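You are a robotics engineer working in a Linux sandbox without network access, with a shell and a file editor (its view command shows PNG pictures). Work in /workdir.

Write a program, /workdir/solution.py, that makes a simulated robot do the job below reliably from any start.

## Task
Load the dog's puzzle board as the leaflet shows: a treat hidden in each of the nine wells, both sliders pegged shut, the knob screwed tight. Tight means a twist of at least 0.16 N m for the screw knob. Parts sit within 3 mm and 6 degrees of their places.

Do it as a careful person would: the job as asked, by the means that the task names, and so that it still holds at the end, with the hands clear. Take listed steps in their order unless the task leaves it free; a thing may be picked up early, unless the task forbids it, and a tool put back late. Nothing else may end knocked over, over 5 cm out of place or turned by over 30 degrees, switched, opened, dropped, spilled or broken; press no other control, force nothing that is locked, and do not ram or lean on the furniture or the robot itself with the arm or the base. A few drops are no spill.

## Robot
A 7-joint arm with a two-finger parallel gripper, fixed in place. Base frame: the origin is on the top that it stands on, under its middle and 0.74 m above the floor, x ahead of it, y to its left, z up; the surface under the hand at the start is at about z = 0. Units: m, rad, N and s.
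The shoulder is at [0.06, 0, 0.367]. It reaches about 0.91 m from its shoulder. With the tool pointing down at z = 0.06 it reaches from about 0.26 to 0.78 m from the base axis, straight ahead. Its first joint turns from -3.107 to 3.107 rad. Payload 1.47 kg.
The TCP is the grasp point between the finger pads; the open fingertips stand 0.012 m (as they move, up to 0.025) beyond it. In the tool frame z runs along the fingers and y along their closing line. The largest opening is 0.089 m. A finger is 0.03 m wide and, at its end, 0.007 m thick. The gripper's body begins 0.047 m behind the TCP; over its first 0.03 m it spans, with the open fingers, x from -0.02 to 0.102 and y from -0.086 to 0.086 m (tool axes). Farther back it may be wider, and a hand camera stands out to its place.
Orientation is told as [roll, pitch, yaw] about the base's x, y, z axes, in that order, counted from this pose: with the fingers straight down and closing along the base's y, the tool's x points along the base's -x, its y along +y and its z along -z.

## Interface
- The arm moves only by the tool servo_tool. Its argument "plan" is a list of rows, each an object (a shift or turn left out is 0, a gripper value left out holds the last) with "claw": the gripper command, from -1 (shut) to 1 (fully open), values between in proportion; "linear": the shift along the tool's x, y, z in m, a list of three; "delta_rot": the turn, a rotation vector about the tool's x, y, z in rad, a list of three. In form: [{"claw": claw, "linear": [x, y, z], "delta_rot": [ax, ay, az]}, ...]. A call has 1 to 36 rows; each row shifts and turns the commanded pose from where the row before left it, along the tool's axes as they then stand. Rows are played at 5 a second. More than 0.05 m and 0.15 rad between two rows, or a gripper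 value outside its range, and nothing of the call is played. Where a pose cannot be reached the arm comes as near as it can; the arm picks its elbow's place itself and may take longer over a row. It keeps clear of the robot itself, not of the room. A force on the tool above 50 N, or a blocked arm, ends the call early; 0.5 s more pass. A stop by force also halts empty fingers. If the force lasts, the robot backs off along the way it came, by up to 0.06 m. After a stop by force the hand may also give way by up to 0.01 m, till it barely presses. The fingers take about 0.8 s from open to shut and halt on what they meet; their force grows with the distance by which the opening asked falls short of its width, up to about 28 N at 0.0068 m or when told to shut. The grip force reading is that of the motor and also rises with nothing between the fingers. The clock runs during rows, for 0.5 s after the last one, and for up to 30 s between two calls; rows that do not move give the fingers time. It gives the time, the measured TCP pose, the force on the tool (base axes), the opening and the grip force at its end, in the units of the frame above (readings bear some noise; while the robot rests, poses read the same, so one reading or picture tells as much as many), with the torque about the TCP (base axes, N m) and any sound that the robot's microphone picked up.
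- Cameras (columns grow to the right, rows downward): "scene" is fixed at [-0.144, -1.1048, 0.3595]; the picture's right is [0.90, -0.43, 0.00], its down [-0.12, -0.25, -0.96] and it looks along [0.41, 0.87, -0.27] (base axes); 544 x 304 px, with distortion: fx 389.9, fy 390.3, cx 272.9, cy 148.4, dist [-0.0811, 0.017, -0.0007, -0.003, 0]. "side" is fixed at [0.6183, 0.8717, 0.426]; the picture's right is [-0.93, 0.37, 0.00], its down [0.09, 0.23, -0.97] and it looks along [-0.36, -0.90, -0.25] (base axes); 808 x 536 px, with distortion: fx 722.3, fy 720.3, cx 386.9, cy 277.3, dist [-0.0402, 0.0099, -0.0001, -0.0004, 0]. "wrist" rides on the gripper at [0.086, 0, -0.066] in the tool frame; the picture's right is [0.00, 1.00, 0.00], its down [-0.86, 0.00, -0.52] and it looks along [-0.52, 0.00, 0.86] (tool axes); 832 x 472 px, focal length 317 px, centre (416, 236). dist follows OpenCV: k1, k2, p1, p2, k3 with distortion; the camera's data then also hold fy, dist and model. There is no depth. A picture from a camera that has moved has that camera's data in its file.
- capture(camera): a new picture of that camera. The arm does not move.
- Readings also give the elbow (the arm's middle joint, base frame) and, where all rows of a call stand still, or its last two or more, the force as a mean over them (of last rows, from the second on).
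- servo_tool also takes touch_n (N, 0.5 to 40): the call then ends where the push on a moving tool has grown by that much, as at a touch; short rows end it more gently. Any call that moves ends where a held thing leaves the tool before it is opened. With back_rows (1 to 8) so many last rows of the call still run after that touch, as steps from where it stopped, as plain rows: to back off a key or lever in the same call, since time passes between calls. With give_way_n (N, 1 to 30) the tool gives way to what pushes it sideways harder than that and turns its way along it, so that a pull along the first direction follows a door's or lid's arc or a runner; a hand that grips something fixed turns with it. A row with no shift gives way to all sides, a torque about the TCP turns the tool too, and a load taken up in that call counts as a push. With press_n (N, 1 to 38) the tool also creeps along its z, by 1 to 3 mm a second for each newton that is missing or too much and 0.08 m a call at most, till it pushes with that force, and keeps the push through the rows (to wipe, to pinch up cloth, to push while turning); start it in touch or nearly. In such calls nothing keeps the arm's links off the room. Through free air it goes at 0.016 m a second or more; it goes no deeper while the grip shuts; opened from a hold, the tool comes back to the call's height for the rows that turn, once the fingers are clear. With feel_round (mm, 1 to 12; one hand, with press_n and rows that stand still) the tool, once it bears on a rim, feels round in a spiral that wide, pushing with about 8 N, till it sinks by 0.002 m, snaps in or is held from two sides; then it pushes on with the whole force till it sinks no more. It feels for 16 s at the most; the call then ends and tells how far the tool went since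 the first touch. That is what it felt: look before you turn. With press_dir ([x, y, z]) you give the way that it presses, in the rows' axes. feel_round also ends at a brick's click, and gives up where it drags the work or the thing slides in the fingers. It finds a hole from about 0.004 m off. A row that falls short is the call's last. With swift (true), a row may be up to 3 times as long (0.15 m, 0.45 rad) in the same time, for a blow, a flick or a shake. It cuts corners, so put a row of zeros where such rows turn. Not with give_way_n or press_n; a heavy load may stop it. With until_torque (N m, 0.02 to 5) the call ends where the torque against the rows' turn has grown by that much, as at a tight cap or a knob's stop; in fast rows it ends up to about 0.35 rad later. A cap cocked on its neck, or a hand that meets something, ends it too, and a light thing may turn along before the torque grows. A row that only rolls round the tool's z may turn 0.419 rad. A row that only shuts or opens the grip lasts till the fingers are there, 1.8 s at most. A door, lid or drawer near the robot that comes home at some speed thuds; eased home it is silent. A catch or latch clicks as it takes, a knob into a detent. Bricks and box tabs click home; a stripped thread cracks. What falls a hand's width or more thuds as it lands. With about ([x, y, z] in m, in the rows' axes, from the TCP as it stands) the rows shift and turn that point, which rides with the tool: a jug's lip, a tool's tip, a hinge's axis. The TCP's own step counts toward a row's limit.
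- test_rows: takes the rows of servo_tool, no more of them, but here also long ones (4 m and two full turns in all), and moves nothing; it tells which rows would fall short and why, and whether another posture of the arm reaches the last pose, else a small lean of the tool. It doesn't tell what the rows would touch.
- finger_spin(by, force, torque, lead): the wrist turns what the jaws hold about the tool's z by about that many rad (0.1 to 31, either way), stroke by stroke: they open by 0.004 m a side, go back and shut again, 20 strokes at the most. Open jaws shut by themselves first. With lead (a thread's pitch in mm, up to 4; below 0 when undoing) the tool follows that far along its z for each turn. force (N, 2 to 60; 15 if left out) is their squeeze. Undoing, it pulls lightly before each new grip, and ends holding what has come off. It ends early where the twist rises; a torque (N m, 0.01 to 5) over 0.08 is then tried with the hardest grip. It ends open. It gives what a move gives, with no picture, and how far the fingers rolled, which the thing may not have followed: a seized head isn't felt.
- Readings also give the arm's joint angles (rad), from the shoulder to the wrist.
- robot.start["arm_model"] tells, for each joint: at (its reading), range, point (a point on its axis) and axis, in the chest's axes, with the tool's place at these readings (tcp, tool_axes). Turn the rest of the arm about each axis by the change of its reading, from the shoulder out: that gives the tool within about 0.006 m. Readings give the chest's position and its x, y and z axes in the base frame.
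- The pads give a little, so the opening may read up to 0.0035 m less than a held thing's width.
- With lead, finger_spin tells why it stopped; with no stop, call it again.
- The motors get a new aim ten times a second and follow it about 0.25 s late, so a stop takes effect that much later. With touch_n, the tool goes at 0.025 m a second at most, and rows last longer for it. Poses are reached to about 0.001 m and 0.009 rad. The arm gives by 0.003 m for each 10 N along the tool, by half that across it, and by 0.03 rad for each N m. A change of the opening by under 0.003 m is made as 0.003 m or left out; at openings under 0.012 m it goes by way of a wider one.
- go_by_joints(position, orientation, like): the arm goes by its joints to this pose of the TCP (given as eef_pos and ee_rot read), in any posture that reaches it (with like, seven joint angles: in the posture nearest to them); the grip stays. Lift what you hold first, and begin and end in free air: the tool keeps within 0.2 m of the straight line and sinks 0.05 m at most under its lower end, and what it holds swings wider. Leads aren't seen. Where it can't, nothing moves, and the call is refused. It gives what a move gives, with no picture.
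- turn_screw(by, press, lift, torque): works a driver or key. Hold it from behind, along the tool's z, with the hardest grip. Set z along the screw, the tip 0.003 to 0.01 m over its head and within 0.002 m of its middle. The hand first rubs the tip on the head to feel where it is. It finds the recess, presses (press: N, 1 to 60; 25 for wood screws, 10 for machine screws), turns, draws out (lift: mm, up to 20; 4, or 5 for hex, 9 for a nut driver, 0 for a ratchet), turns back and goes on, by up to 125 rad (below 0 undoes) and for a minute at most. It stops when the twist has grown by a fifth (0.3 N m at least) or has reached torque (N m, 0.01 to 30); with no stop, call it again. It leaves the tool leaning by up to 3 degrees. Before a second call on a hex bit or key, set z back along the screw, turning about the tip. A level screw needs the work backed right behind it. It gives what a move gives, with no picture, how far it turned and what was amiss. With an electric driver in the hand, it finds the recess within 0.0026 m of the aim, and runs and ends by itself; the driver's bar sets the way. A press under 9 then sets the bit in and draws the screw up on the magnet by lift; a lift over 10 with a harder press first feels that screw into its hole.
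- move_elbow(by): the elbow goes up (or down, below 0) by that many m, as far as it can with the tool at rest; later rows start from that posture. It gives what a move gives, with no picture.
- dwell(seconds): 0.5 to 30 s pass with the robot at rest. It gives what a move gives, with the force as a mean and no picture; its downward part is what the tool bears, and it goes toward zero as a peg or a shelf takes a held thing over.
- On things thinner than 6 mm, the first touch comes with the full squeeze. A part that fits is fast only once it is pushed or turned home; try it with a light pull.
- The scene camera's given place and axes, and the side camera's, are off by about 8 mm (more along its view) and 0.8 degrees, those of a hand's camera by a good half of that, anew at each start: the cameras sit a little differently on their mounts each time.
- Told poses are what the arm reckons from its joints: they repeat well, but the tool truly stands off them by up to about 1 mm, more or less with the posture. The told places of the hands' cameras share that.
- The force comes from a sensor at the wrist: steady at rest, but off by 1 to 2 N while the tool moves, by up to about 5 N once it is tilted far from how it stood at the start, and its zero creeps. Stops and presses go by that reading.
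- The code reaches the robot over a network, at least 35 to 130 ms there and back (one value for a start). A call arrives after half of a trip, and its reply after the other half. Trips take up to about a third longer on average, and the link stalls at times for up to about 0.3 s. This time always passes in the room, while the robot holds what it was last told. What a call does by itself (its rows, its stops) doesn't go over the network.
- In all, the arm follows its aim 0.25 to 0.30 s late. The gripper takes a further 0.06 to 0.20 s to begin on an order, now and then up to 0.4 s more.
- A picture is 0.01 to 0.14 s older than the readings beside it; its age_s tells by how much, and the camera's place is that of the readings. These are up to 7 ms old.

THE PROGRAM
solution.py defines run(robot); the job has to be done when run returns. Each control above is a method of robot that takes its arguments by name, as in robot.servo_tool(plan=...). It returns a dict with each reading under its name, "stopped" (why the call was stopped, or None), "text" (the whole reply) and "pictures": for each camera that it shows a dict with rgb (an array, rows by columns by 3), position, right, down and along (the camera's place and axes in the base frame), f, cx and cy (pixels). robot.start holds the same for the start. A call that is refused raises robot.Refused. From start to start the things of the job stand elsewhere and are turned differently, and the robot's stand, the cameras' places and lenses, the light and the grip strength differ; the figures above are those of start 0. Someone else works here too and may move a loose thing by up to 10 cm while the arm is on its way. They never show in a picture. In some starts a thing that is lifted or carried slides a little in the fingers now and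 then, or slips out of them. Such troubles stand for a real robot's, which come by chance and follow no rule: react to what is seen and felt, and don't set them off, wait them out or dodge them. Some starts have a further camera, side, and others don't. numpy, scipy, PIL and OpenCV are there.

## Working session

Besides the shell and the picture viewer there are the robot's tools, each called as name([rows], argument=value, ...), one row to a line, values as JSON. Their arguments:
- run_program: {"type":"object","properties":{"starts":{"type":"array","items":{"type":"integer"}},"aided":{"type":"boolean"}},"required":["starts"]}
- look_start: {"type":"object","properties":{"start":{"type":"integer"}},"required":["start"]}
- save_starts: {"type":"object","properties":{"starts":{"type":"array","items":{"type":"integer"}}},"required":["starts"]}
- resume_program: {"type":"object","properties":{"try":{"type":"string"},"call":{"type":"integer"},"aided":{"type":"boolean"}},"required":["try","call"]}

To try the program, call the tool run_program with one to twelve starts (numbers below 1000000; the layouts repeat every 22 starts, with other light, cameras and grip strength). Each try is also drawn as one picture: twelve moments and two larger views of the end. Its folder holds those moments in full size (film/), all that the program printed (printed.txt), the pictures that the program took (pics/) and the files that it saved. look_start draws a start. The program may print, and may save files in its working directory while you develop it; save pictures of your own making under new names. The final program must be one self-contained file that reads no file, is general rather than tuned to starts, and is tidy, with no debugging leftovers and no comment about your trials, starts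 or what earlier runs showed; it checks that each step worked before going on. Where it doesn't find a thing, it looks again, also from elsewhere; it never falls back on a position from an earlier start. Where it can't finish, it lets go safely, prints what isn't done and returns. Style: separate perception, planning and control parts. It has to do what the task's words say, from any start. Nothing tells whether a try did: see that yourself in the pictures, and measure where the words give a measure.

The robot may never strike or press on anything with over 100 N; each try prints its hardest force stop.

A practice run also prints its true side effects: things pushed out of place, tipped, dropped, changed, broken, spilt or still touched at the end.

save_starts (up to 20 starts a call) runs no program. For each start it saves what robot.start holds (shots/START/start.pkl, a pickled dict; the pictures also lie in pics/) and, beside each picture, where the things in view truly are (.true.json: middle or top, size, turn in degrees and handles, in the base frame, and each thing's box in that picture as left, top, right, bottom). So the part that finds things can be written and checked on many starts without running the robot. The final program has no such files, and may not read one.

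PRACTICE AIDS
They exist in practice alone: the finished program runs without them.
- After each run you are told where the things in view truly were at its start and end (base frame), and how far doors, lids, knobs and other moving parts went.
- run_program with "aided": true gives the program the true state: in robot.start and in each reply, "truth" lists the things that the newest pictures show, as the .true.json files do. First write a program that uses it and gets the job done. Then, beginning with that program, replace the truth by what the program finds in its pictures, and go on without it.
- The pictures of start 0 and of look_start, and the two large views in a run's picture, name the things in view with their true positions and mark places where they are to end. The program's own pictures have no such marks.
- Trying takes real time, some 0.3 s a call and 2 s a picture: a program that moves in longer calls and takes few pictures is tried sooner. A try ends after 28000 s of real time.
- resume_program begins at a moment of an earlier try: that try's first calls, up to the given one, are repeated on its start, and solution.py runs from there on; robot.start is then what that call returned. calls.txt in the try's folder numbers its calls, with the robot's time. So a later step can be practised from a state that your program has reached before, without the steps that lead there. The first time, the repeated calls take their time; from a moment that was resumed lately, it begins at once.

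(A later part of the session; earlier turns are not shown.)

run_program(starts=[110,111,112,113,114,115,116,117,118,119,125,130], aided=true)

```text
start 110: the program ran to its end; ended at 158 s after 117 calls; force stops 0; side effects: none; picture: runs/039_start110/film.png
truly, at the start (base frame, m): puzzle board middle [0.227, -0.236, 0.031], turned -94.0 degrees; liver treat middle [0.189, 0.092, 0.012], turned -107.0 degrees; liver treat middle [0.171, 0.049, 0.012], turned -113.0 degrees; liver treat middle [0.25, 0.116, 0.012], turned -119.0 degrees; liver treat middle [0.232, 0.074, 0.012], turned -102.0 degrees; liver treat middle [0.214, 0.031, 0.012], turned -108.0 degrees; liver treat middle [0.292, 0.098, 0.012], turned -114.0 degrees; liver treat middle [0.274, 0.056, 0.012], turned -120.0 degrees; liver treat middle [0.256, 0.013, 0.012], turned -103.0 degrees; cover cup middle [0.297, -0.473, 0.024], turned 29.0 degrees; cover cup middle [0.399, -0.541, 0.024], turned -9.0 degrees; cover cup middle [0.421, -0.634, 0.024], turned 10.0 degrees; bone block middle [0.413, -0.417, 0.013], turned -87.0 degrees; bone block middle [0.288, -0.566, 0.013], turned -112.0 degrees; slider lid middle [0.144, -0.451, 0.016], turned -69.0 degrees; locking peg middle [0.1, -0.546, 0.025], turned 21.0 degrees
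truly, at the end (base frame, m): puzzle board middle [0.227, -0.236, 0.031], turned -94.0 degrees; liver treat middle [0.296, -0.177, 0.029], turned 160.0 degrees; liver treat middle [0.189, 0.092, 0.012], turned -107.0 degrees; liver treat middle [0.171, 0.049, 0.012], turned -113.0 degrees; liver treat middle [0.289, -0.306, 0.029], turned 147.0 degrees; liver treat middle [0.232, 0.074, 0.012], turned -102.0 degrees; liver treat middle [0.214, 0.031, 0.012], turned -108.0 degrees; liver treat middle [0.292, 0.098, 0.012], turned -114.0 degrees; liver treat middle [0.274, 0.056, 0.012], turned -120.0 degrees; liver treat middle [0.293, -0.241, 0.029], turned -139.0 degrees; cover cup middle [0.297, -0.473, 0.024], turned 29.0 degrees; cover cup middle [0.399, -0.541, 0.024], turned -9.0 degrees; cover cup middle [0.421, -0.634, 0.024], turned 10.0 degrees; bone block middle [0.413, -0.417, 0.013], turned -87.0 degrees; bone block middle [0.288, -0.566, 0.013], turned -112.0 degrees; slider lid middle [0.144, -0.451, 0.016], turned -69.0 degrees
[117 p22] Not done: tightening the knob.
real 185 cpu 22

start 111: the program ran to its end; ended at 122 s after 87 calls; force stops 0; side effects: none; picture: runs/039_start111/film.png
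truly, at the start (base frame, m): puzzle board middle [0.31, 0.066, 0.031], turned -89.0 degrees; liver treat middle [0.203, 0.395, 0.012], turned -112.0 degrees; liver treat middle [0.194, 0.35, 0.012], turned -95.0 degrees; liver treat middle [0.184, 0.305, 0.012], turned -101.0 degrees; liver treat middle [0.248, 0.386, 0.012], turned -107.0 degrees; liver treat middle [0.239, 0.341, 0.012], turned -90.0 degrees; liver treat middle [0.23, 0.296, 0.012], turned -96.0 degrees; liver treat middle [0.293, 0.377, 0.012], turned -102.0 degrees; liver treat middle [0.284, 0.332, 0.012], turned -108.0 degrees; liver treat middle [0.275, 0.287, 0.012], turned -91.0 degrees; cover cup middle [0.392, -0.166, 0.024], turned -6.0 degrees; cover cup middle [0.345, -0.259, 0.024], turned -8.0 degrees; cover cup middle [0.452, -0.348, 0.024], turned -23.0 degrees; bone block middle [0.287, -0.17, 0.013], turned -101.0 degrees; bone block middle [0.277, -0.265, 0.013], turned -75.0 degrees; slider lid middle [0.178, -0.141, 0.016], turned -89.0 degrees
truly, at the end (base frame, m): puzzle board middle [0.31, 0.066, 0.031], turned -89.0 degrees; liver treat middle [0.376, 0.131, 0.029], turned -135.0 degrees; liver treat middle [0.194, 0.35, 0.012], turned -95.0 degrees; liver treat middle [0.184, 0.305, 0.012], turned -101.0 degrees; liver treat middle [0.376, 0.068, 0.029], turned -118.0 degrees; liver treat middle [0.239, 0.341, 0.012], turned -90.0 degrees; liver treat middle [0.378, 0.004, 0.029], turned -119.0 degrees; liver treat middle [0.293, 0.377, 0.012], turned -102.0 degrees; liver treat middle [0.284, 0.332, 0.012], turned -108.0 degrees; liver treat middle [0.275, 0.287, 0.012], turned -91.0 degrees; cover cup middle [0.392, -0.166, 0.024], turned -6.0 degrees; cover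 cup middle [0.345, -0.259, 0.024], turned -8.0 degrees; cover cup middle [0.452, -0.348, 0.024], turned -23.0 degrees; bone block middle [0.287, -0.17, 0.013], turned -101.0 degrees; bone block middle [0.277, -0.265, 0.013], turned -75.0 degrees; slider lid middle [0.178, -0.141, 0.016], turned -89.0 degrees
[87 p17] Not done: tightening the knob.
real 133 cpu 17

start 112: the program ran to its end; ended at 123 s after 83 calls; force stops 0; side effects: none; picture: runs/039_start112/film.png
truly, at the start (base frame, m): puzzle board middle [0.245, -0.262, 0.031], turned -109.0 degrees; liver treat middle [0.194, 0.093, 0.012], turned -108.0 degrees; liver treat middle [0.188, 0.047, 0.012], turned -91.0 degrees; liver treat middle [0.183, 0.002, 0.012], turned -97.0 degrees; liver treat middle [0.239, 0.088, 0.012], turned -103.0 degrees; liver treat middle [0.234, 0.042, 0.012], turned -86.0 degrees; liver treat middle [0.228, -0.004, 0.012], turned -92.0 degrees; liver treat middle [0.285, 0.082, 0.012], turned -98.0 degrees; liver treat middle [0.279, 0.036, 0.012], turned -104.0 degrees; liver treat middle [0.274, -0.009, 0.012], turned -87.0 degrees; cover cup middle [0.393, -0.49, 0.024], turned 8.0 degrees; cover cup middle [0.413, -0.568, 0.024], turned -7.0 degrees; cover cup middle [0.486, -0.521, 0.024], turned -2.0 degrees; bone block middle [0.268, -0.504, 0.013], turned -101.0 degrees; bone block middle [0.293, -0.605, 0.013], turned -86.0 degrees; slider lid middle [0.19, -0.495, 0.016], turned -98.0 degrees
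truly, at the end (base frame, m): puzzle board middle [0.245, -0.262, 0.031], turned -109.0 degrees; liver treat middle [0.194, 0.093, 0.012], turned -108.0 degrees; liver treat middle [0.188, 0.047, 0.012], turned -91.0 degrees; liver treat middle [0.288, -0.344, 0.029], turned -139.0 degrees; liver treat middle [0.239, 0.088, 0.012], turned -103.0 degrees; liver treat middle [0.234, 0.042, 0.012], turned -86.0 degrees; liver treat middle [0.307, -0.284, 0.029], turned -140.0 degrees; liver treat middle [0.285, 0.082, 0.012], turned -98.0 degrees; liver treat middle [0.279, 0.036, 0.012], turned -104.0 degrees; liver treat middle [0.328, -0.222, 0.029], turned -110.0 degrees; cover cup middle [0.393, -0.49, 0.024], turned 8.0 degrees; cover cup middle [0.413, -0.568, 0.024], turned -7.0 degrees; cover cup middle [0.486, -0.521, 0.024], turned -2.0 degrees; bone block middle [0.268, -0.504, 0.013], turned -101.0 degrees; bone block middle [0.293, -0.605, 0.013], turned -86.0 degrees; slider lid middle [0.19, -0.495, 0.016], turned -98.0 degrees
[83 p17] Not done: tightening the knob.
real 142 cpu 20

start 113: the program ran to its end; ended at 134 s after 87 calls; force stops 0; side effects: none; picture: runs/039_start113/film.png
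truly, at the start (base frame, m): puzzle board middle [0.224, -0.244, 0.031], turned -84.0 degrees; liver treat middle [0.215, 0.119, 0.012], turned -129.0 degrees; liver treat middle [0.194, 0.078, 0.012], turned -112.0 degrees; liver treat middle [0.172, 0.038, 0.012], turned -118.0 degrees; liver treat middle [0.256, 0.097, 0.012], turned -124.0 degrees; liver treat middle [0.234, 0.057, 0.012], turned -107.0 degrees; liver treat middle [0.213, 0.016, 0.012], turned -113.0 degrees; liver treat middle [0.296, 0.076, 0.012], turned -119.0 degrees; liver treat middle [0.275, 0.035, 0.012], turned -125.0 degrees; liver treat middle [0.253, -0.006, 0.012], turned -108.0 degrees; cover cup middle [0.343, -0.458, 0.024], turned 7.0 degrees; cover cup middle [0.357, -0.565, 0.024], turned 2.0 degrees; cover cup middle [0.436, -0.659, 0.024], turned -1.0 degrees; bone block middle [0.272, -0.48, 0.013], turned -95.0 degrees; bone block middle [0.297, -0.565, 0.013], turned -89.0 degrees; slider lid middle [0.214, -0.484, 0.016], turned -92.0 degrees
truly, at the end (base frame, m): puzzle board middle [0.224, -0.244, 0.031], turned -84.0 degrees; liver treat middle [0.29, -0.239, 0.029], turned 140.0 degrees; liver treat middle [0.194, 0.078, 0.012], turned -112.0 degrees; liver treat middle [0.172, 0.038, 0.012], turned -118.0 degrees; liver treat middle [0.256, 0.097, 0.012], turned -124.0 degrees; liver treat middle [0.234, 0.057, 0.012], turned -107.0 degrees; liver treat middle [0.294, -0.301, 0.029], turned -160.0 degrees; liver treat middle [0.296, 0.076, 0.012], turned -119.0 degrees; liver treat middle [0.275, 0.035, 0.012], turned -125.0 degrees; liver treat middle [0.283, -0.174, 0.029], turned -145.0 degrees; cover cup middle [0.343, -0.458, 0.024], turned 7.0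 degrees; cover cup middle [0.357, -0.565, 0.024], turned 2.0 degrees; cover cup middle [0.436, -0.659, 0.024], turned -1.0 degrees; bone block middle [0.272, -0.48, 0.013], turned -95.0 degrees; bone block middle [0.297, -0.565, 0.013], turned -89.0 degrees; slider lid middle [0.214, -0.484, 0.016], turned -92.0 degrees
[87 p17] Not done: tightening the knob.
real 147 cpu 19

start 114: the program ran to its end; ended at 139 s after 94 calls; force stops 0; side effects: none; picture: runs/039_start114/film.png
truly, at the start (base frame, m): puzzle board middle [0.275, -0.067, 0.031], turned -100.0 degrees; liver treat middle [0.184, 0.294, 0.012], turned -117.0 degrees; liver treat middle [0.171, 0.249, 0.012], turned -100.0 degrees; liver treat middle [0.158, 0.205, 0.012], turned -106.0 degrees; liver treat middle [0.228, 0.281, 0.012], turned -112.0 degrees; liver treat middle [0.215, 0.236, 0.012], turned -95.0 degrees; liver treat middle [0.202, 0.192, 0.012], turned -101.0 degrees; liver treat middle [0.272, 0.268, 0.012], turned -107.0 degrees; liver treat middle [0.259, 0.223, 0.012], turned -113.0 degrees; liver treat middle [0.246, 0.179, 0.012], turned -96.0 degrees; cover cup middle [0.385, -0.297, 0.024], turned -7.0 degrees; cover cup middle [0.347, -0.372, 0.024], turned 4.0 degrees; cover cup middle [0.485, -0.373, 0.024], turned 37.0 degrees; bone block middle [0.27, -0.305, 0.013], turned -66.0 degrees; bone block middle [0.269, -0.407, 0.013], turned -96.0 degrees; slider lid middle [0.069, -0.203, 0.016], turned -123.0 degrees
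truly, at the end (base frame, m): puzzle board middle [0.275, -0.067, 0.031], turned -100.0 degrees; liver treat middle [0.353, -0.016, 0.029], turned -161.0 degrees; liver treat middle [0.328, -0.142, 0.029], turned 154.0 degrees; liver treat middle [0.158, 0.205, 0.012], turned -106.0 degrees; liver treat middle [0.339, -0.079, 0.029], turned 140.0 degrees; liver treat middle [0.215, 0.236, 0.012], turned -95.0 degrees; liver treat middle [0.202, 0.192, 0.012], turned -101.0 degrees; liver treat middle [0.272, 0.268, 0.012], turned -107.0 degrees; liver treat middle [0.259, 0.223, 0.012], turned -113.0 degrees; liver treat middle [0.246, 0.179, 0.012], turned -96.0 degrees; cover cup middle [0.385, -0.297, 0.024], turned -7.0 degrees; cover cup middle [0.347, -0.372, 0.024], turned 4.0 degrees; cover cup middle [0.485, -0.373, 0.024], turned 37.0 degrees; bone block middle [0.27, -0.305, 0.013], turned -66.0 degrees; bone block middle [0.269, -0.407, 0.013], turned -96.0 degrees; slider lid middle [0.069, -0.203, 0.016], turned -123.0 degrees
[94 p17] Not done: tightening the knob.
real 156 cpu 20

start 115: the program ran to its end; ended at 128 s after 91 calls; force stops 0; side effects: none; picture: runs/039_start115/film.png
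truly, at the start (base frame, m): puzzle board middle [0.266, 0.065, 0.031], turned -94.0 degrees; liver treat middle [0.172, 0.413, 0.012], turned -112.0 degrees; liver treat middle [0.164, 0.368, 0.012], turned -95.0 degrees; liver treat middle [0.155, 0.322, 0.012], turned -101.0 degrees; liver treat middle [0.217, 0.404, 0.012], turned -107.0 degrees; liver treat middle [0.209, 0.359, 0.012], turned -90.0 degrees; liver treat middle [0.2, 0.314, 0.012], turned -96.0 degrees; liver treat middle [0.263, 0.395, 0.012], turned -102.0 degrees; liver treat middle [0.254, 0.35, 0.012], turned -108.0 degrees; liver treat middle [0.245, 0.305, 0.012], turned -91.0 degrees; cover cup middle [0.364, -0.167, 0.024], turned 6.0 degrees; cover cup middle [0.354, -0.235, 0.024], turned 6.0 degrees; cover cup middle [0.378, -0.311, 0.024], turned 32.0 degrees; bone block middle [0.297, -0.151, 0.013], turned -84.0 degrees; bone block middle [0.292, -0.278, 0.013], turned -100.0 degrees; slider lid middle [0.13, -0.204, 0.016], turned -119.0 degrees
truly, at the end (base frame, m): puzzle board middle [0.266, 0.065, 0.031], turned -94.0 degrees; liver treat middle [0.336, 0.124, 0.029], turned -169.0 degrees; liver treat middle [0.164, 0.368, 0.012], turned -95.0 degrees; liver treat middle [0.332, 0.06, 0.029], turned -169.0 degrees; liver treat middle [0.327, -0.004, 0.029], turned 176.0 degrees; liver treat middle [0.209, 0.359, 0.012], turned -90.0 degrees; liver treat middle [0.2, 0.314, 0.012], turned -96.0 degrees; liver treat middle [0.263, 0.395, 0.012], turned -102.0 degrees; liver treat middle [0.254, 0.35, 0.012], turned -108.0 degrees; liver treat middle [0.245, 0.305, 0.012], turned -91.0 degrees; cover cup middle [0.364, -0.167, 0.024], turned 6.0 degrees; cover cup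 middle [0.354, -0.235, 0.024], turned 6.0 degrees; cover cup middle [0.378, -0.311, 0.024], turned 32.0 degrees; bone block middle [0.297, -0.151, 0.013], turned -84.0 degrees; bone block middle [0.292, -0.278, 0.013], turned -100.0 degrees; slider lid middle [0.13, -0.204, 0.016], turned -119.0 degrees
[91 p17] Not done: tightening the knob.
real 148 cpu 19

start 116: the program ran to its end; ended at 135 s after 89 calls; force stops 0; side effects: none; picture: runs/039_start116/film.png
truly, at the start (base frame, m): puzzle board middle [0.248, 0.159, 0.031], turned -88.0 degrees; liver treat middle [0.171, 0.509, 0.012], turned -86.0 degrees; liver treat middle [0.182, 0.465, 0.012], turned -69.0 degrees; liver treat middle [0.194, 0.42, 0.012], turned -75.0 degrees; liver treat middle [0.215, 0.521, 0.012], turned -81.0 degrees; liver treat middle [0.227, 0.477, 0.012], turned -64.0 degrees; liver treat middle [0.238, 0.432, 0.012], turned -70.0 degrees; liver treat middle [0.26, 0.533, 0.012], turned -76.0 degrees; liver treat middle [0.271, 0.488, 0.012], turned -82.0 degrees; liver treat middle [0.283, 0.444, 0.012], turned -65.0 degrees; cover cup middle [0.421, 0.001, 0.024], turned -1.0 degrees; cover cup middle [0.366, -0.143, 0.024], turned -26.0 degrees; cover cup middle [0.415, -0.262, 0.024], turned -11.0 degrees; bone block middle [0.268, -0.057, 0.013], turned -87.0 degrees; bone block middle [0.287, -0.144, 0.013], turned -108.0 degrees; slider lid middle [0.154, -0.07, 0.016], turned -117.0 degrees
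truly, at the end (base frame, m): puzzle board middle [0.248, 0.159, 0.031], turned -88.0 degrees; liver treat middle [0.312, 0.226, 0.029], turned -149.0 degrees; liver treat middle [0.182, 0.465, 0.012], turned -69.0 degrees; liver treat middle [0.318, 0.098, 0.029], turned -178.0 degrees; liver treat middle [0.316, 0.163, 0.029], turned -148.0 degrees; liver treat middle [0.227, 0.477, 0.012], turned -64.0 degrees; liver treat middle [0.238, 0.432, 0.012], turned -70.0 degrees; liver treat middle [0.26, 0.533, 0.012], turned -76.0 degrees; liver treat middle [0.271, 0.488, 0.012], turned -82.0 degrees; liver treat middle [0.283, 0.444, 0.012], turned -65.0 degrees; cover cup middle [0.421, 0.001, 0.024], turned -1.0 degrees; cover cup middle [0.366, -0.143, 0.024], turned -26.0 degrees; cover cup middle [0.415, -0.262, 0.024], turned -11.0 degrees; bone block middle [0.268, -0.057, 0.013], turned -87.0 degrees; bone block middle [0.287, -0.144, 0.013], turned -108.0 degrees; slider lid middle [0.154, -0.07, 0.016], turned -117.0 degrees
[89 p17] Not done: tightening the knob.
real 153 cpu 20

start 117: the program ran to its end; ended at 127 s after 93 calls; force stops 0; side effects: none; picture: runs/039_start117/film.png
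truly, at the start (base frame, m): puzzle board middle [0.349, -0.311, 0.031], turned -4.0 degrees; liver treat middle [0.007, -0.45, 0.012], turned -25.0 degrees; liver treat middle [0.051, -0.46, 0.012], turned -8.0 degrees; liver treat middle [0.096, -0.471, 0.012], turned -14.0 degrees; liver treat middle [0.017, -0.405, 0.012], turned -20.0 degrees; liver treat middle [0.062, -0.416, 0.012], turned -3.0 degrees; liver treat middle [0.107, -0.427, 0.012], turned -9.0 degrees; liver treat middle [0.028, -0.36, 0.012], turned -15.0 degrees; liver treat middle [0.073, -0.371, 0.012], turned -21.0 degrees; liver treat middle [0.118, -0.382, 0.012], turned -4.0 degrees; cover cup middle [0.575, -0.1, 0.024], turned 83.0 degrees; cover cup middle [0.644, -0.063, 0.024], turned 104.0 degrees; cover cup middle [0.724, -0.117, 0.024], turned 121.0 degrees; bone block middle [0.605, -0.269, 0.013], turned 0.0 degrees; bone block middle [0.69, -0.282, 0.013], turned -7.0 degrees; slider lid middle [0.577, -0.449, 0.016], turned -6.0 degrees
truly, at the end (base frame, m): puzzle board middle [0.349, -0.311, 0.031], turned -4.0 degrees; liver treat middle [0.007, -0.45, 0.012], turned -25.0 degrees; liver treat middle [0.291, -0.239, 0.029], turned 26.0 degrees; liver treat middle [0.096, -0.471, 0.012], turned -14.0 degrees; liver treat middle [0.017, -0.405, 0.012], turned -20.0 degrees; liver treat middle [0.355, -0.244, 0.031], turned 55.0 degrees; liver treat middle [0.107, -0.427, 0.012], turned -9.0 degrees; liver treat middle [0.418, -0.249, 0.029], turned 56.0 degrees; liver treat middle [0.073, -0.371, 0.012], turned -21.0 degrees; liver treat middle [0.118, -0.382, 0.012], turned -4.0 degrees; cover cup middle [0.575, -0.1, 0.024], turned 83.0 degrees; cover cup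 middle [0.644, -0.063, 0.024], turned 104.0 degrees; cover cup middle [0.724, -0.117, 0.024], turned 121.0 degrees; bone block middle [0.605, -0.269, 0.013], turned 0.0 degrees; bone block middle [0.69, -0.282, 0.013], turned -7.0 degrees; slider lid middle [0.577, -0.449, 0.016], turned -6.0 degrees
[93 p18] Not done: tightening the knob.
real 144 cpu 17

start 118: the program ran to its end; ended at 145 s after 96 calls; force stops 0; side effects: none; picture: runs/039_start118/film.png
truly, at the start (base frame, m): puzzle board middle [0.238, -0.169, 0.031], turned -89.0 degrees; liver treat middle [0.169, 0.223, 0.012], turned -107.0 degrees; liver treat middle [0.164, 0.177, 0.012], turned -90.0 degrees; liver treat middle [0.159, 0.131, 0.012], turned -96.0 degrees; liver treat middle [0.215, 0.218, 0.012], turned -102.0 degrees; liver treat middle [0.21, 0.172, 0.012], turned -85.0 degrees; liver treat middle [0.205, 0.126, 0.012], turned -91.0 degrees; liver treat middle [0.26, 0.213, 0.012], turned -97.0 degrees; liver treat middle [0.255, 0.167, 0.012], turned -103.0 degrees; liver treat middle [0.251, 0.122, 0.012], turned -86.0 degrees; cover cup middle [0.431, -0.38, 0.024], turned 2.0 degrees; cover cup middle [0.433, -0.448, 0.024], turned -34.0 degrees; cover cup middle [0.397, -0.55, 0.024], turned 17.0 degrees; bone block middle [0.276, -0.409, 0.013], turned -103.0 degrees; bone block middle [0.27, -0.513, 0.013], turned -98.0 degrees; slider lid middle [0.093, -0.377, 0.016], turned -57.0 degrees
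truly, at the end (base frame, m): puzzle board middle [0.238, -0.169, 0.031], turned -89.0 degrees; liver treat middle [0.169, 0.223, 0.012], turned -107.0 degrees; liver treat middle [0.164, 0.177, 0.012], turned -90.0 degrees; liver treat middle [0.159, 0.131, 0.012], turned -96.0 degrees; liver treat middle [0.305, -0.169, 0.029], turned 151.0 degrees; liver treat middle [0.21, 0.172, 0.012], turned -85.0 degrees; liver treat middle [0.205, 0.126, 0.012], turned -91.0 degrees; liver treat middle [0.306, -0.233, 0.029], turned 151.0 degrees; liver treat middle [0.255, 0.167, 0.012], turned -103.0 degrees; liver treat middle [0.302, -0.104, 0.029], turned -105.0 degrees; cover cup middle [0.431, -0.38, 0.024], turned 2.0 degrees; cover cup middle [0.433, -0.448, 0.024], turned -34.0 degrees; cover cup middle [0.397, -0.55, 0.024], turned 17.0 degrees; bone block middle [0.276, -0.409, 0.013], turned -103.0 degrees; bone block middle [0.27, -0.513, 0.013], turned -98.0 degrees; slider lid middle [0.093, -0.377, 0.016], turned -57.0 degrees
[96 p17] Not done: tightening the knob.
real 153 cpu 19

start 119: the program ran to its end; ended at 131 s after 90 calls; force stops 0; side effects: none; picture: runs/039_start119/film.png
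truly, at the start (base frame, m): puzzle board middle [0.465, 0.128, 0.031], turned -135.0 degrees; liver treat middle [0.691, 0.408, 0.012], turned -171.0 degrees; liver treat middle [0.648, 0.392, 0.012], turned -154.0 degrees; liver treat middle [0.605, 0.376, 0.012], turned -160.0 degrees; liver treat middle [0.707, 0.365, 0.012], turned -166.0 degrees; liver treat middle [0.664, 0.349, 0.012], turned -149.0 degrees; liver treat middle [0.621, 0.333, 0.012], turned -155.0 degrees; liver treat middle [0.723, 0.321, 0.012], turned -161.0 degrees; liver treat middle [0.68, 0.305, 0.012], turned -167.0 degrees; liver treat middle [0.637, 0.289, 0.012], turned -150.0 degrees; cover cup middle [0.403, -0.113, 0.024], turned -46.0 degrees; cover cup middle [0.343, -0.155, 0.024], turned -33.0 degrees; cover cup middle [0.37, -0.275, 0.024], turned -23.0 degrees; bone block middle [0.338, -0.06, 0.013], turned -147.0 degrees; bone block middle [0.275, -0.115, 0.013], turned -152.0 degrees; slider lid middle [0.288, 0.019, 0.016], turned -141.0 degrees
truly, at the end (base frame, m): puzzle board middle [0.465, 0.128, 0.031], turned -135.0 degrees; liver treat middle [0.691, 0.408, 0.012], turned -171.0 degrees; liver treat middle [0.512, 0.081, 0.029], turned 120.0 degrees; liver treat middle [0.605, 0.376, 0.012], turned -160.0 degrees; liver treat middle [0.707, 0.365, 0.012], turned -166.0 degrees; liver treat middle [0.664, 0.349, 0.012], turned -149.0 degrees; liver treat middle [0.467, 0.037, 0.029], turned 106.0 degrees; liver treat middle [0.557, 0.127, 0.029], turned -105.0 degrees; liver treat middle [0.68, 0.305, 0.012], turned -167.0 degrees; liver treat middle [0.637, 0.289, 0.012], turned -150.0 degrees; cover cup middle [0.403, -0.113, 0.024], turned -46.0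 degrees; cover cup middle [0.343, -0.155, 0.024], turned -33.0 degrees; cover cup middle [0.37, -0.275, 0.024], turned -23.0 degrees; bone block middle [0.338, -0.06, 0.013], turned -147.0 degrees; bone block middle [0.275, -0.115, 0.013], turned -152.0 degrees; slider lid middle [0.288, 0.019, 0.016], turned -141.0 degrees
[90 p17] Not done: tightening the knob.
real 140 cpu 17

start 125: the program ran to its end; ended at 131 s after 92 calls; force stops 0; side effects: none; picture: runs/039_start125/film.png
truly, at the start (base frame, m): puzzle board middle [0.318, -0.148, 0.031], turned -95.0 degrees; liver treat middle [0.171, 0.173, 0.012], turned -71.0 degrees; liver treat middle [0.193, 0.133, 0.012], turned -54.0 degrees; liver treat middle [0.216, 0.093, 0.012], turned -60.0 degrees; liver treat middle [0.211, 0.195, 0.012], turned -66.0 degrees; liver treat middle [0.233, 0.155, 0.012], turned -49.0 degrees; liver treat middle [0.256, 0.115, 0.012], turned -55.0 degrees; liver treat middle [0.251, 0.218, 0.012], turned -61.0 degrees; liver treat middle [0.273, 0.178, 0.012], turned -67.0 degrees; liver treat middle [0.296, 0.138, 0.012], turned -50.0 degrees; cover cup middle [0.439, -0.362, 0.024], turned -1.0 degrees; cover cup middle [0.355, -0.363, 0.024], turned -29.0 degrees; cover cup middle [0.425, -0.5, 0.024], turned 34.0 degrees; bone block middle [0.278, -0.381, 0.013], turned -98.0 degrees; bone block middle [0.284, -0.496, 0.013], turned -115.0 degrees; slider lid middle [0.107, -0.335, 0.016], turned -84.0 degrees
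truly, at the end (base frame, m): puzzle board middle [0.318, -0.148, 0.031], turned -95.0 degrees; liver treat middle [0.171, 0.173, 0.012], turned -71.0 degrees; liver treat middle [0.193, 0.133, 0.012], turned -54.0 degrees; liver treat middle [0.383, -0.154, 0.029], turned -139.0 degrees; liver treat middle [0.211, 0.195, 0.012], turned -66.0 degrees; liver treat middle [0.377, -0.218, 0.029], turned -126.0 degrees; liver treat middle [0.388, -0.09, 0.029], turned -142.0 degrees; liver treat middle [0.251, 0.218, 0.012], turned -61.0 degrees; liver treat middle [0.273, 0.178, 0.012], turned -67.0 degrees; liver treat middle [0.296, 0.138, 0.012], turned -50.0 degrees; cover cup middle [0.439, -0.362, 0.024], turned -1.0 degrees; cover cup middle [0.355, -0.363, 0.024], turned -29.0 degrees; cover cup middle [0.425, -0.5, 0.024], turned 34.0 degrees; bone block middle [0.278, -0.381, 0.013], turned -98.0 degrees; bone block middle [0.284, -0.496, 0.013], turned -115.0 degrees; slider lid middle [0.107, -0.335, 0.016], turned -84.0 degrees
[92 p17] Not done: tightening the knob.
real 148 cpu 19

start 130: the program ran to its end; ended at 135 s after 93 calls; force stops 0; side effects: none; picture: runs/039_start130/film.png
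truly, at the start (base frame, m): puzzle board middle [0.248, 0.07, 0.031], turned -89.0 degrees; liver treat middle [0.197, 0.415, 0.012], turned -115.0 degrees; liver treat middle [0.186, 0.37, 0.012], turned -98.0 degrees; liver treat middle [0.175, 0.325, 0.012], turned -104.0 degrees; liver treat middle [0.242, 0.404, 0.012], turned -110.0 degrees; liver treat middle [0.231, 0.359, 0.012], turned -93.0 degrees; liver treat middle [0.22, 0.314, 0.012], turned -99.0 degrees; liver treat middle [0.287, 0.392, 0.012], turned -105.0 degrees; liver treat middle [0.276, 0.348, 0.012], turned -111.0 degrees; liver treat middle [0.264, 0.303, 0.012], turned -94.0 degrees; cover cup middle [0.345, -0.187, 0.024], turned -22.0 degrees; cover cup middle [0.355, -0.26, 0.024], turned 0.0 degrees; cover cup middle [0.351, -0.362, 0.024], turned -4.0 degrees; bone block middle [0.283, -0.15, 0.013], turned -88.0 degrees; bone block middle [0.263, -0.257, 0.013], turned -90.0 degrees; slider lid middle [0.122, -0.187, 0.016], turned -84.0 degrees
truly, at the end (base frame, m): puzzle board middle [0.248, 0.07, 0.031], turned -89.0 degrees; liver treat middle [0.197, 0.415, 0.012], turned -115.0 degrees; liver treat middle [0.315, 0.006, 0.029], turned 164.0 degrees; liver treat middle [0.314, 0.071, 0.029], turned -150.0 degrees; liver treat middle [0.313, 0.136, 0.029], turned -163.0 degrees; liver treat middle [0.231, 0.359, 0.012], turned -93.0 degrees; liver treat middle [0.22, 0.314, 0.012], turned -99.0 degrees; liver treat middle [0.287, 0.392, 0.012], turned -105.0 degrees; liver treat middle [0.276, 0.348, 0.012], turned -111.0 degrees; liver treat middle [0.264, 0.303, 0.012], turned -94.0 degrees; cover cup middle [0.345, -0.187, 0.024], turned -22.0 degrees; cover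 cup middle [0.355, -0.26, 0.024], turned 0.0 degrees; cover cup middle [0.351, -0.362, 0.024], turned -4.0 degrees; bone block middle [0.283, -0.15, 0.013], turned -88.0 degrees; bone block middle [0.263, -0.257, 0.013], turned -90.0 degrees; slider lid middle [0.122, -0.187, 0.016], turned -84.0 degrees
[93 p17] Not done: tightening the knob.
real 152 cpu 19
```

```bash
cd /workdir; ls runs | tail -20; cat dev.py; cat runs/039_start117/log.txt | head -120
```

```text
034_start1032
034_start1045
034_start1079
034_start173
035_start1032
036_start130
037_start1032
038_start130
039_start110
039_start111
039_start112
039_start113
039_start114
039_start115
039_start116
039_start117
039_start118
039_start119
039_start125
039_start130
SEATS[:] = SEATS[6:9]
[0 p-1] survey
[22 p6] calibrated [0.387 1.019 4.397] [1.003 1.    0.984] [1.112 0.977 1.631 0.761 0.781 1.01 ]
[30 p8] loose [3, 2, 1, 2, 2, 1, 9]
[30 p8] fill ('treat under a cup', -0.064)
[33 p9]   take [ 0.051 -0.46   0.004] off 0.6 2 swivel/lean -0.08 -0.4 [-1.396, 0.675, -0.232, 1.827, 0.195, 1.07, -0.061]
[36 p9]   gripped 0.0148 27.5 [-0.441  0.053 -0.312]
[40 p10]    held treat 0.0 0.67 [0.399 0.579 0.374] [-0.024  0.247 -0.576]
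[40 p10]   aim [ 0.348 -0.31  -0.001] -4.05 swivel -0.31 [-0.904, 0.347, 0.04, 2.372, 0.117, 0.819, 0.159]
[43 p10]   down [ 0.096 -0.192 -1.344] False [-0.4  0.1  0.5]
[46 p11]    well 2.17 0.0
[46 p11] fill ('treat under a cup', 0.0)
[49 p12]   take [ 0.062 -0.415  0.004] off 0.7 2 swivel/lean -0.08 -0.41 [-1.347, 0.572, -0.241, 2.016, 0.19, 0.983, -0.073]
[52 p12]   gripped 0.0148 27.8 [-0.444  0.299 -0.413]
[57 p13]    held treat 0.17 0.53 [-0.566  0.138  0.681] [-0.016  0.109 -0.255]
[57 p13]    held treat 0.45 0.91 [-2.154 -0.268  2.927] [-1.503 -0.207  0.487]
[57 p13]   aim [ 0.348 -0.31  -0.   ] -4.08 swivel 0.1 [-0.621, 0.452, -0.061, 2.182, -0.002, 0.902, -0.087]
[61 p13]   down [ 0.931 -0.516  1.69 ] True [0.  0.9 1.1]
[62 p13]   down [ 0.831 -0.516  1.69 ] True [-0.2  1.2  1.1]
[64 p14]    held treat 0.0 0.85 [ 0.142 -0.478 -0.062] [ 0.011 -0.127  0.274]
[68 p14]   down [ 0.166 -0.406  1.377] True [-0.3  1.2  1.1]
[71 p15]    well 2.2 0.0
[71 p15] fill ('treat under a cup', 0.064)
[75 p16]   take [ 0.029 -0.36   0.004] off 1.2 4 swivel/lean -0.07 -0.4 [-1.55, 0.429, -0.12, 2.25, 0.094, 0.874, -0.009]
[78 p16]   gripped 0.0144 28.1 [-0.249  0.416  0.216]
[83 p17]    held treat 0.0 0.51 [-0.344  0.458  0.166] [-0.013  0.306 -0.718]
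[83 p17]   aim [ 0.348 -0.31  -0.   ] -4.05 swivel 0.01 [-0.527, 0.588, -0.093, 1.941, 0.054, 1.016, -0.049]
[87 p17]   down [ 0.019 -0.067 -0.804] False [-0.2  1.1  0.5]
[90 p18]    well 2.17 0.0
[90 p18] inspect
[93 p18] Not done: tightening the knob.
```

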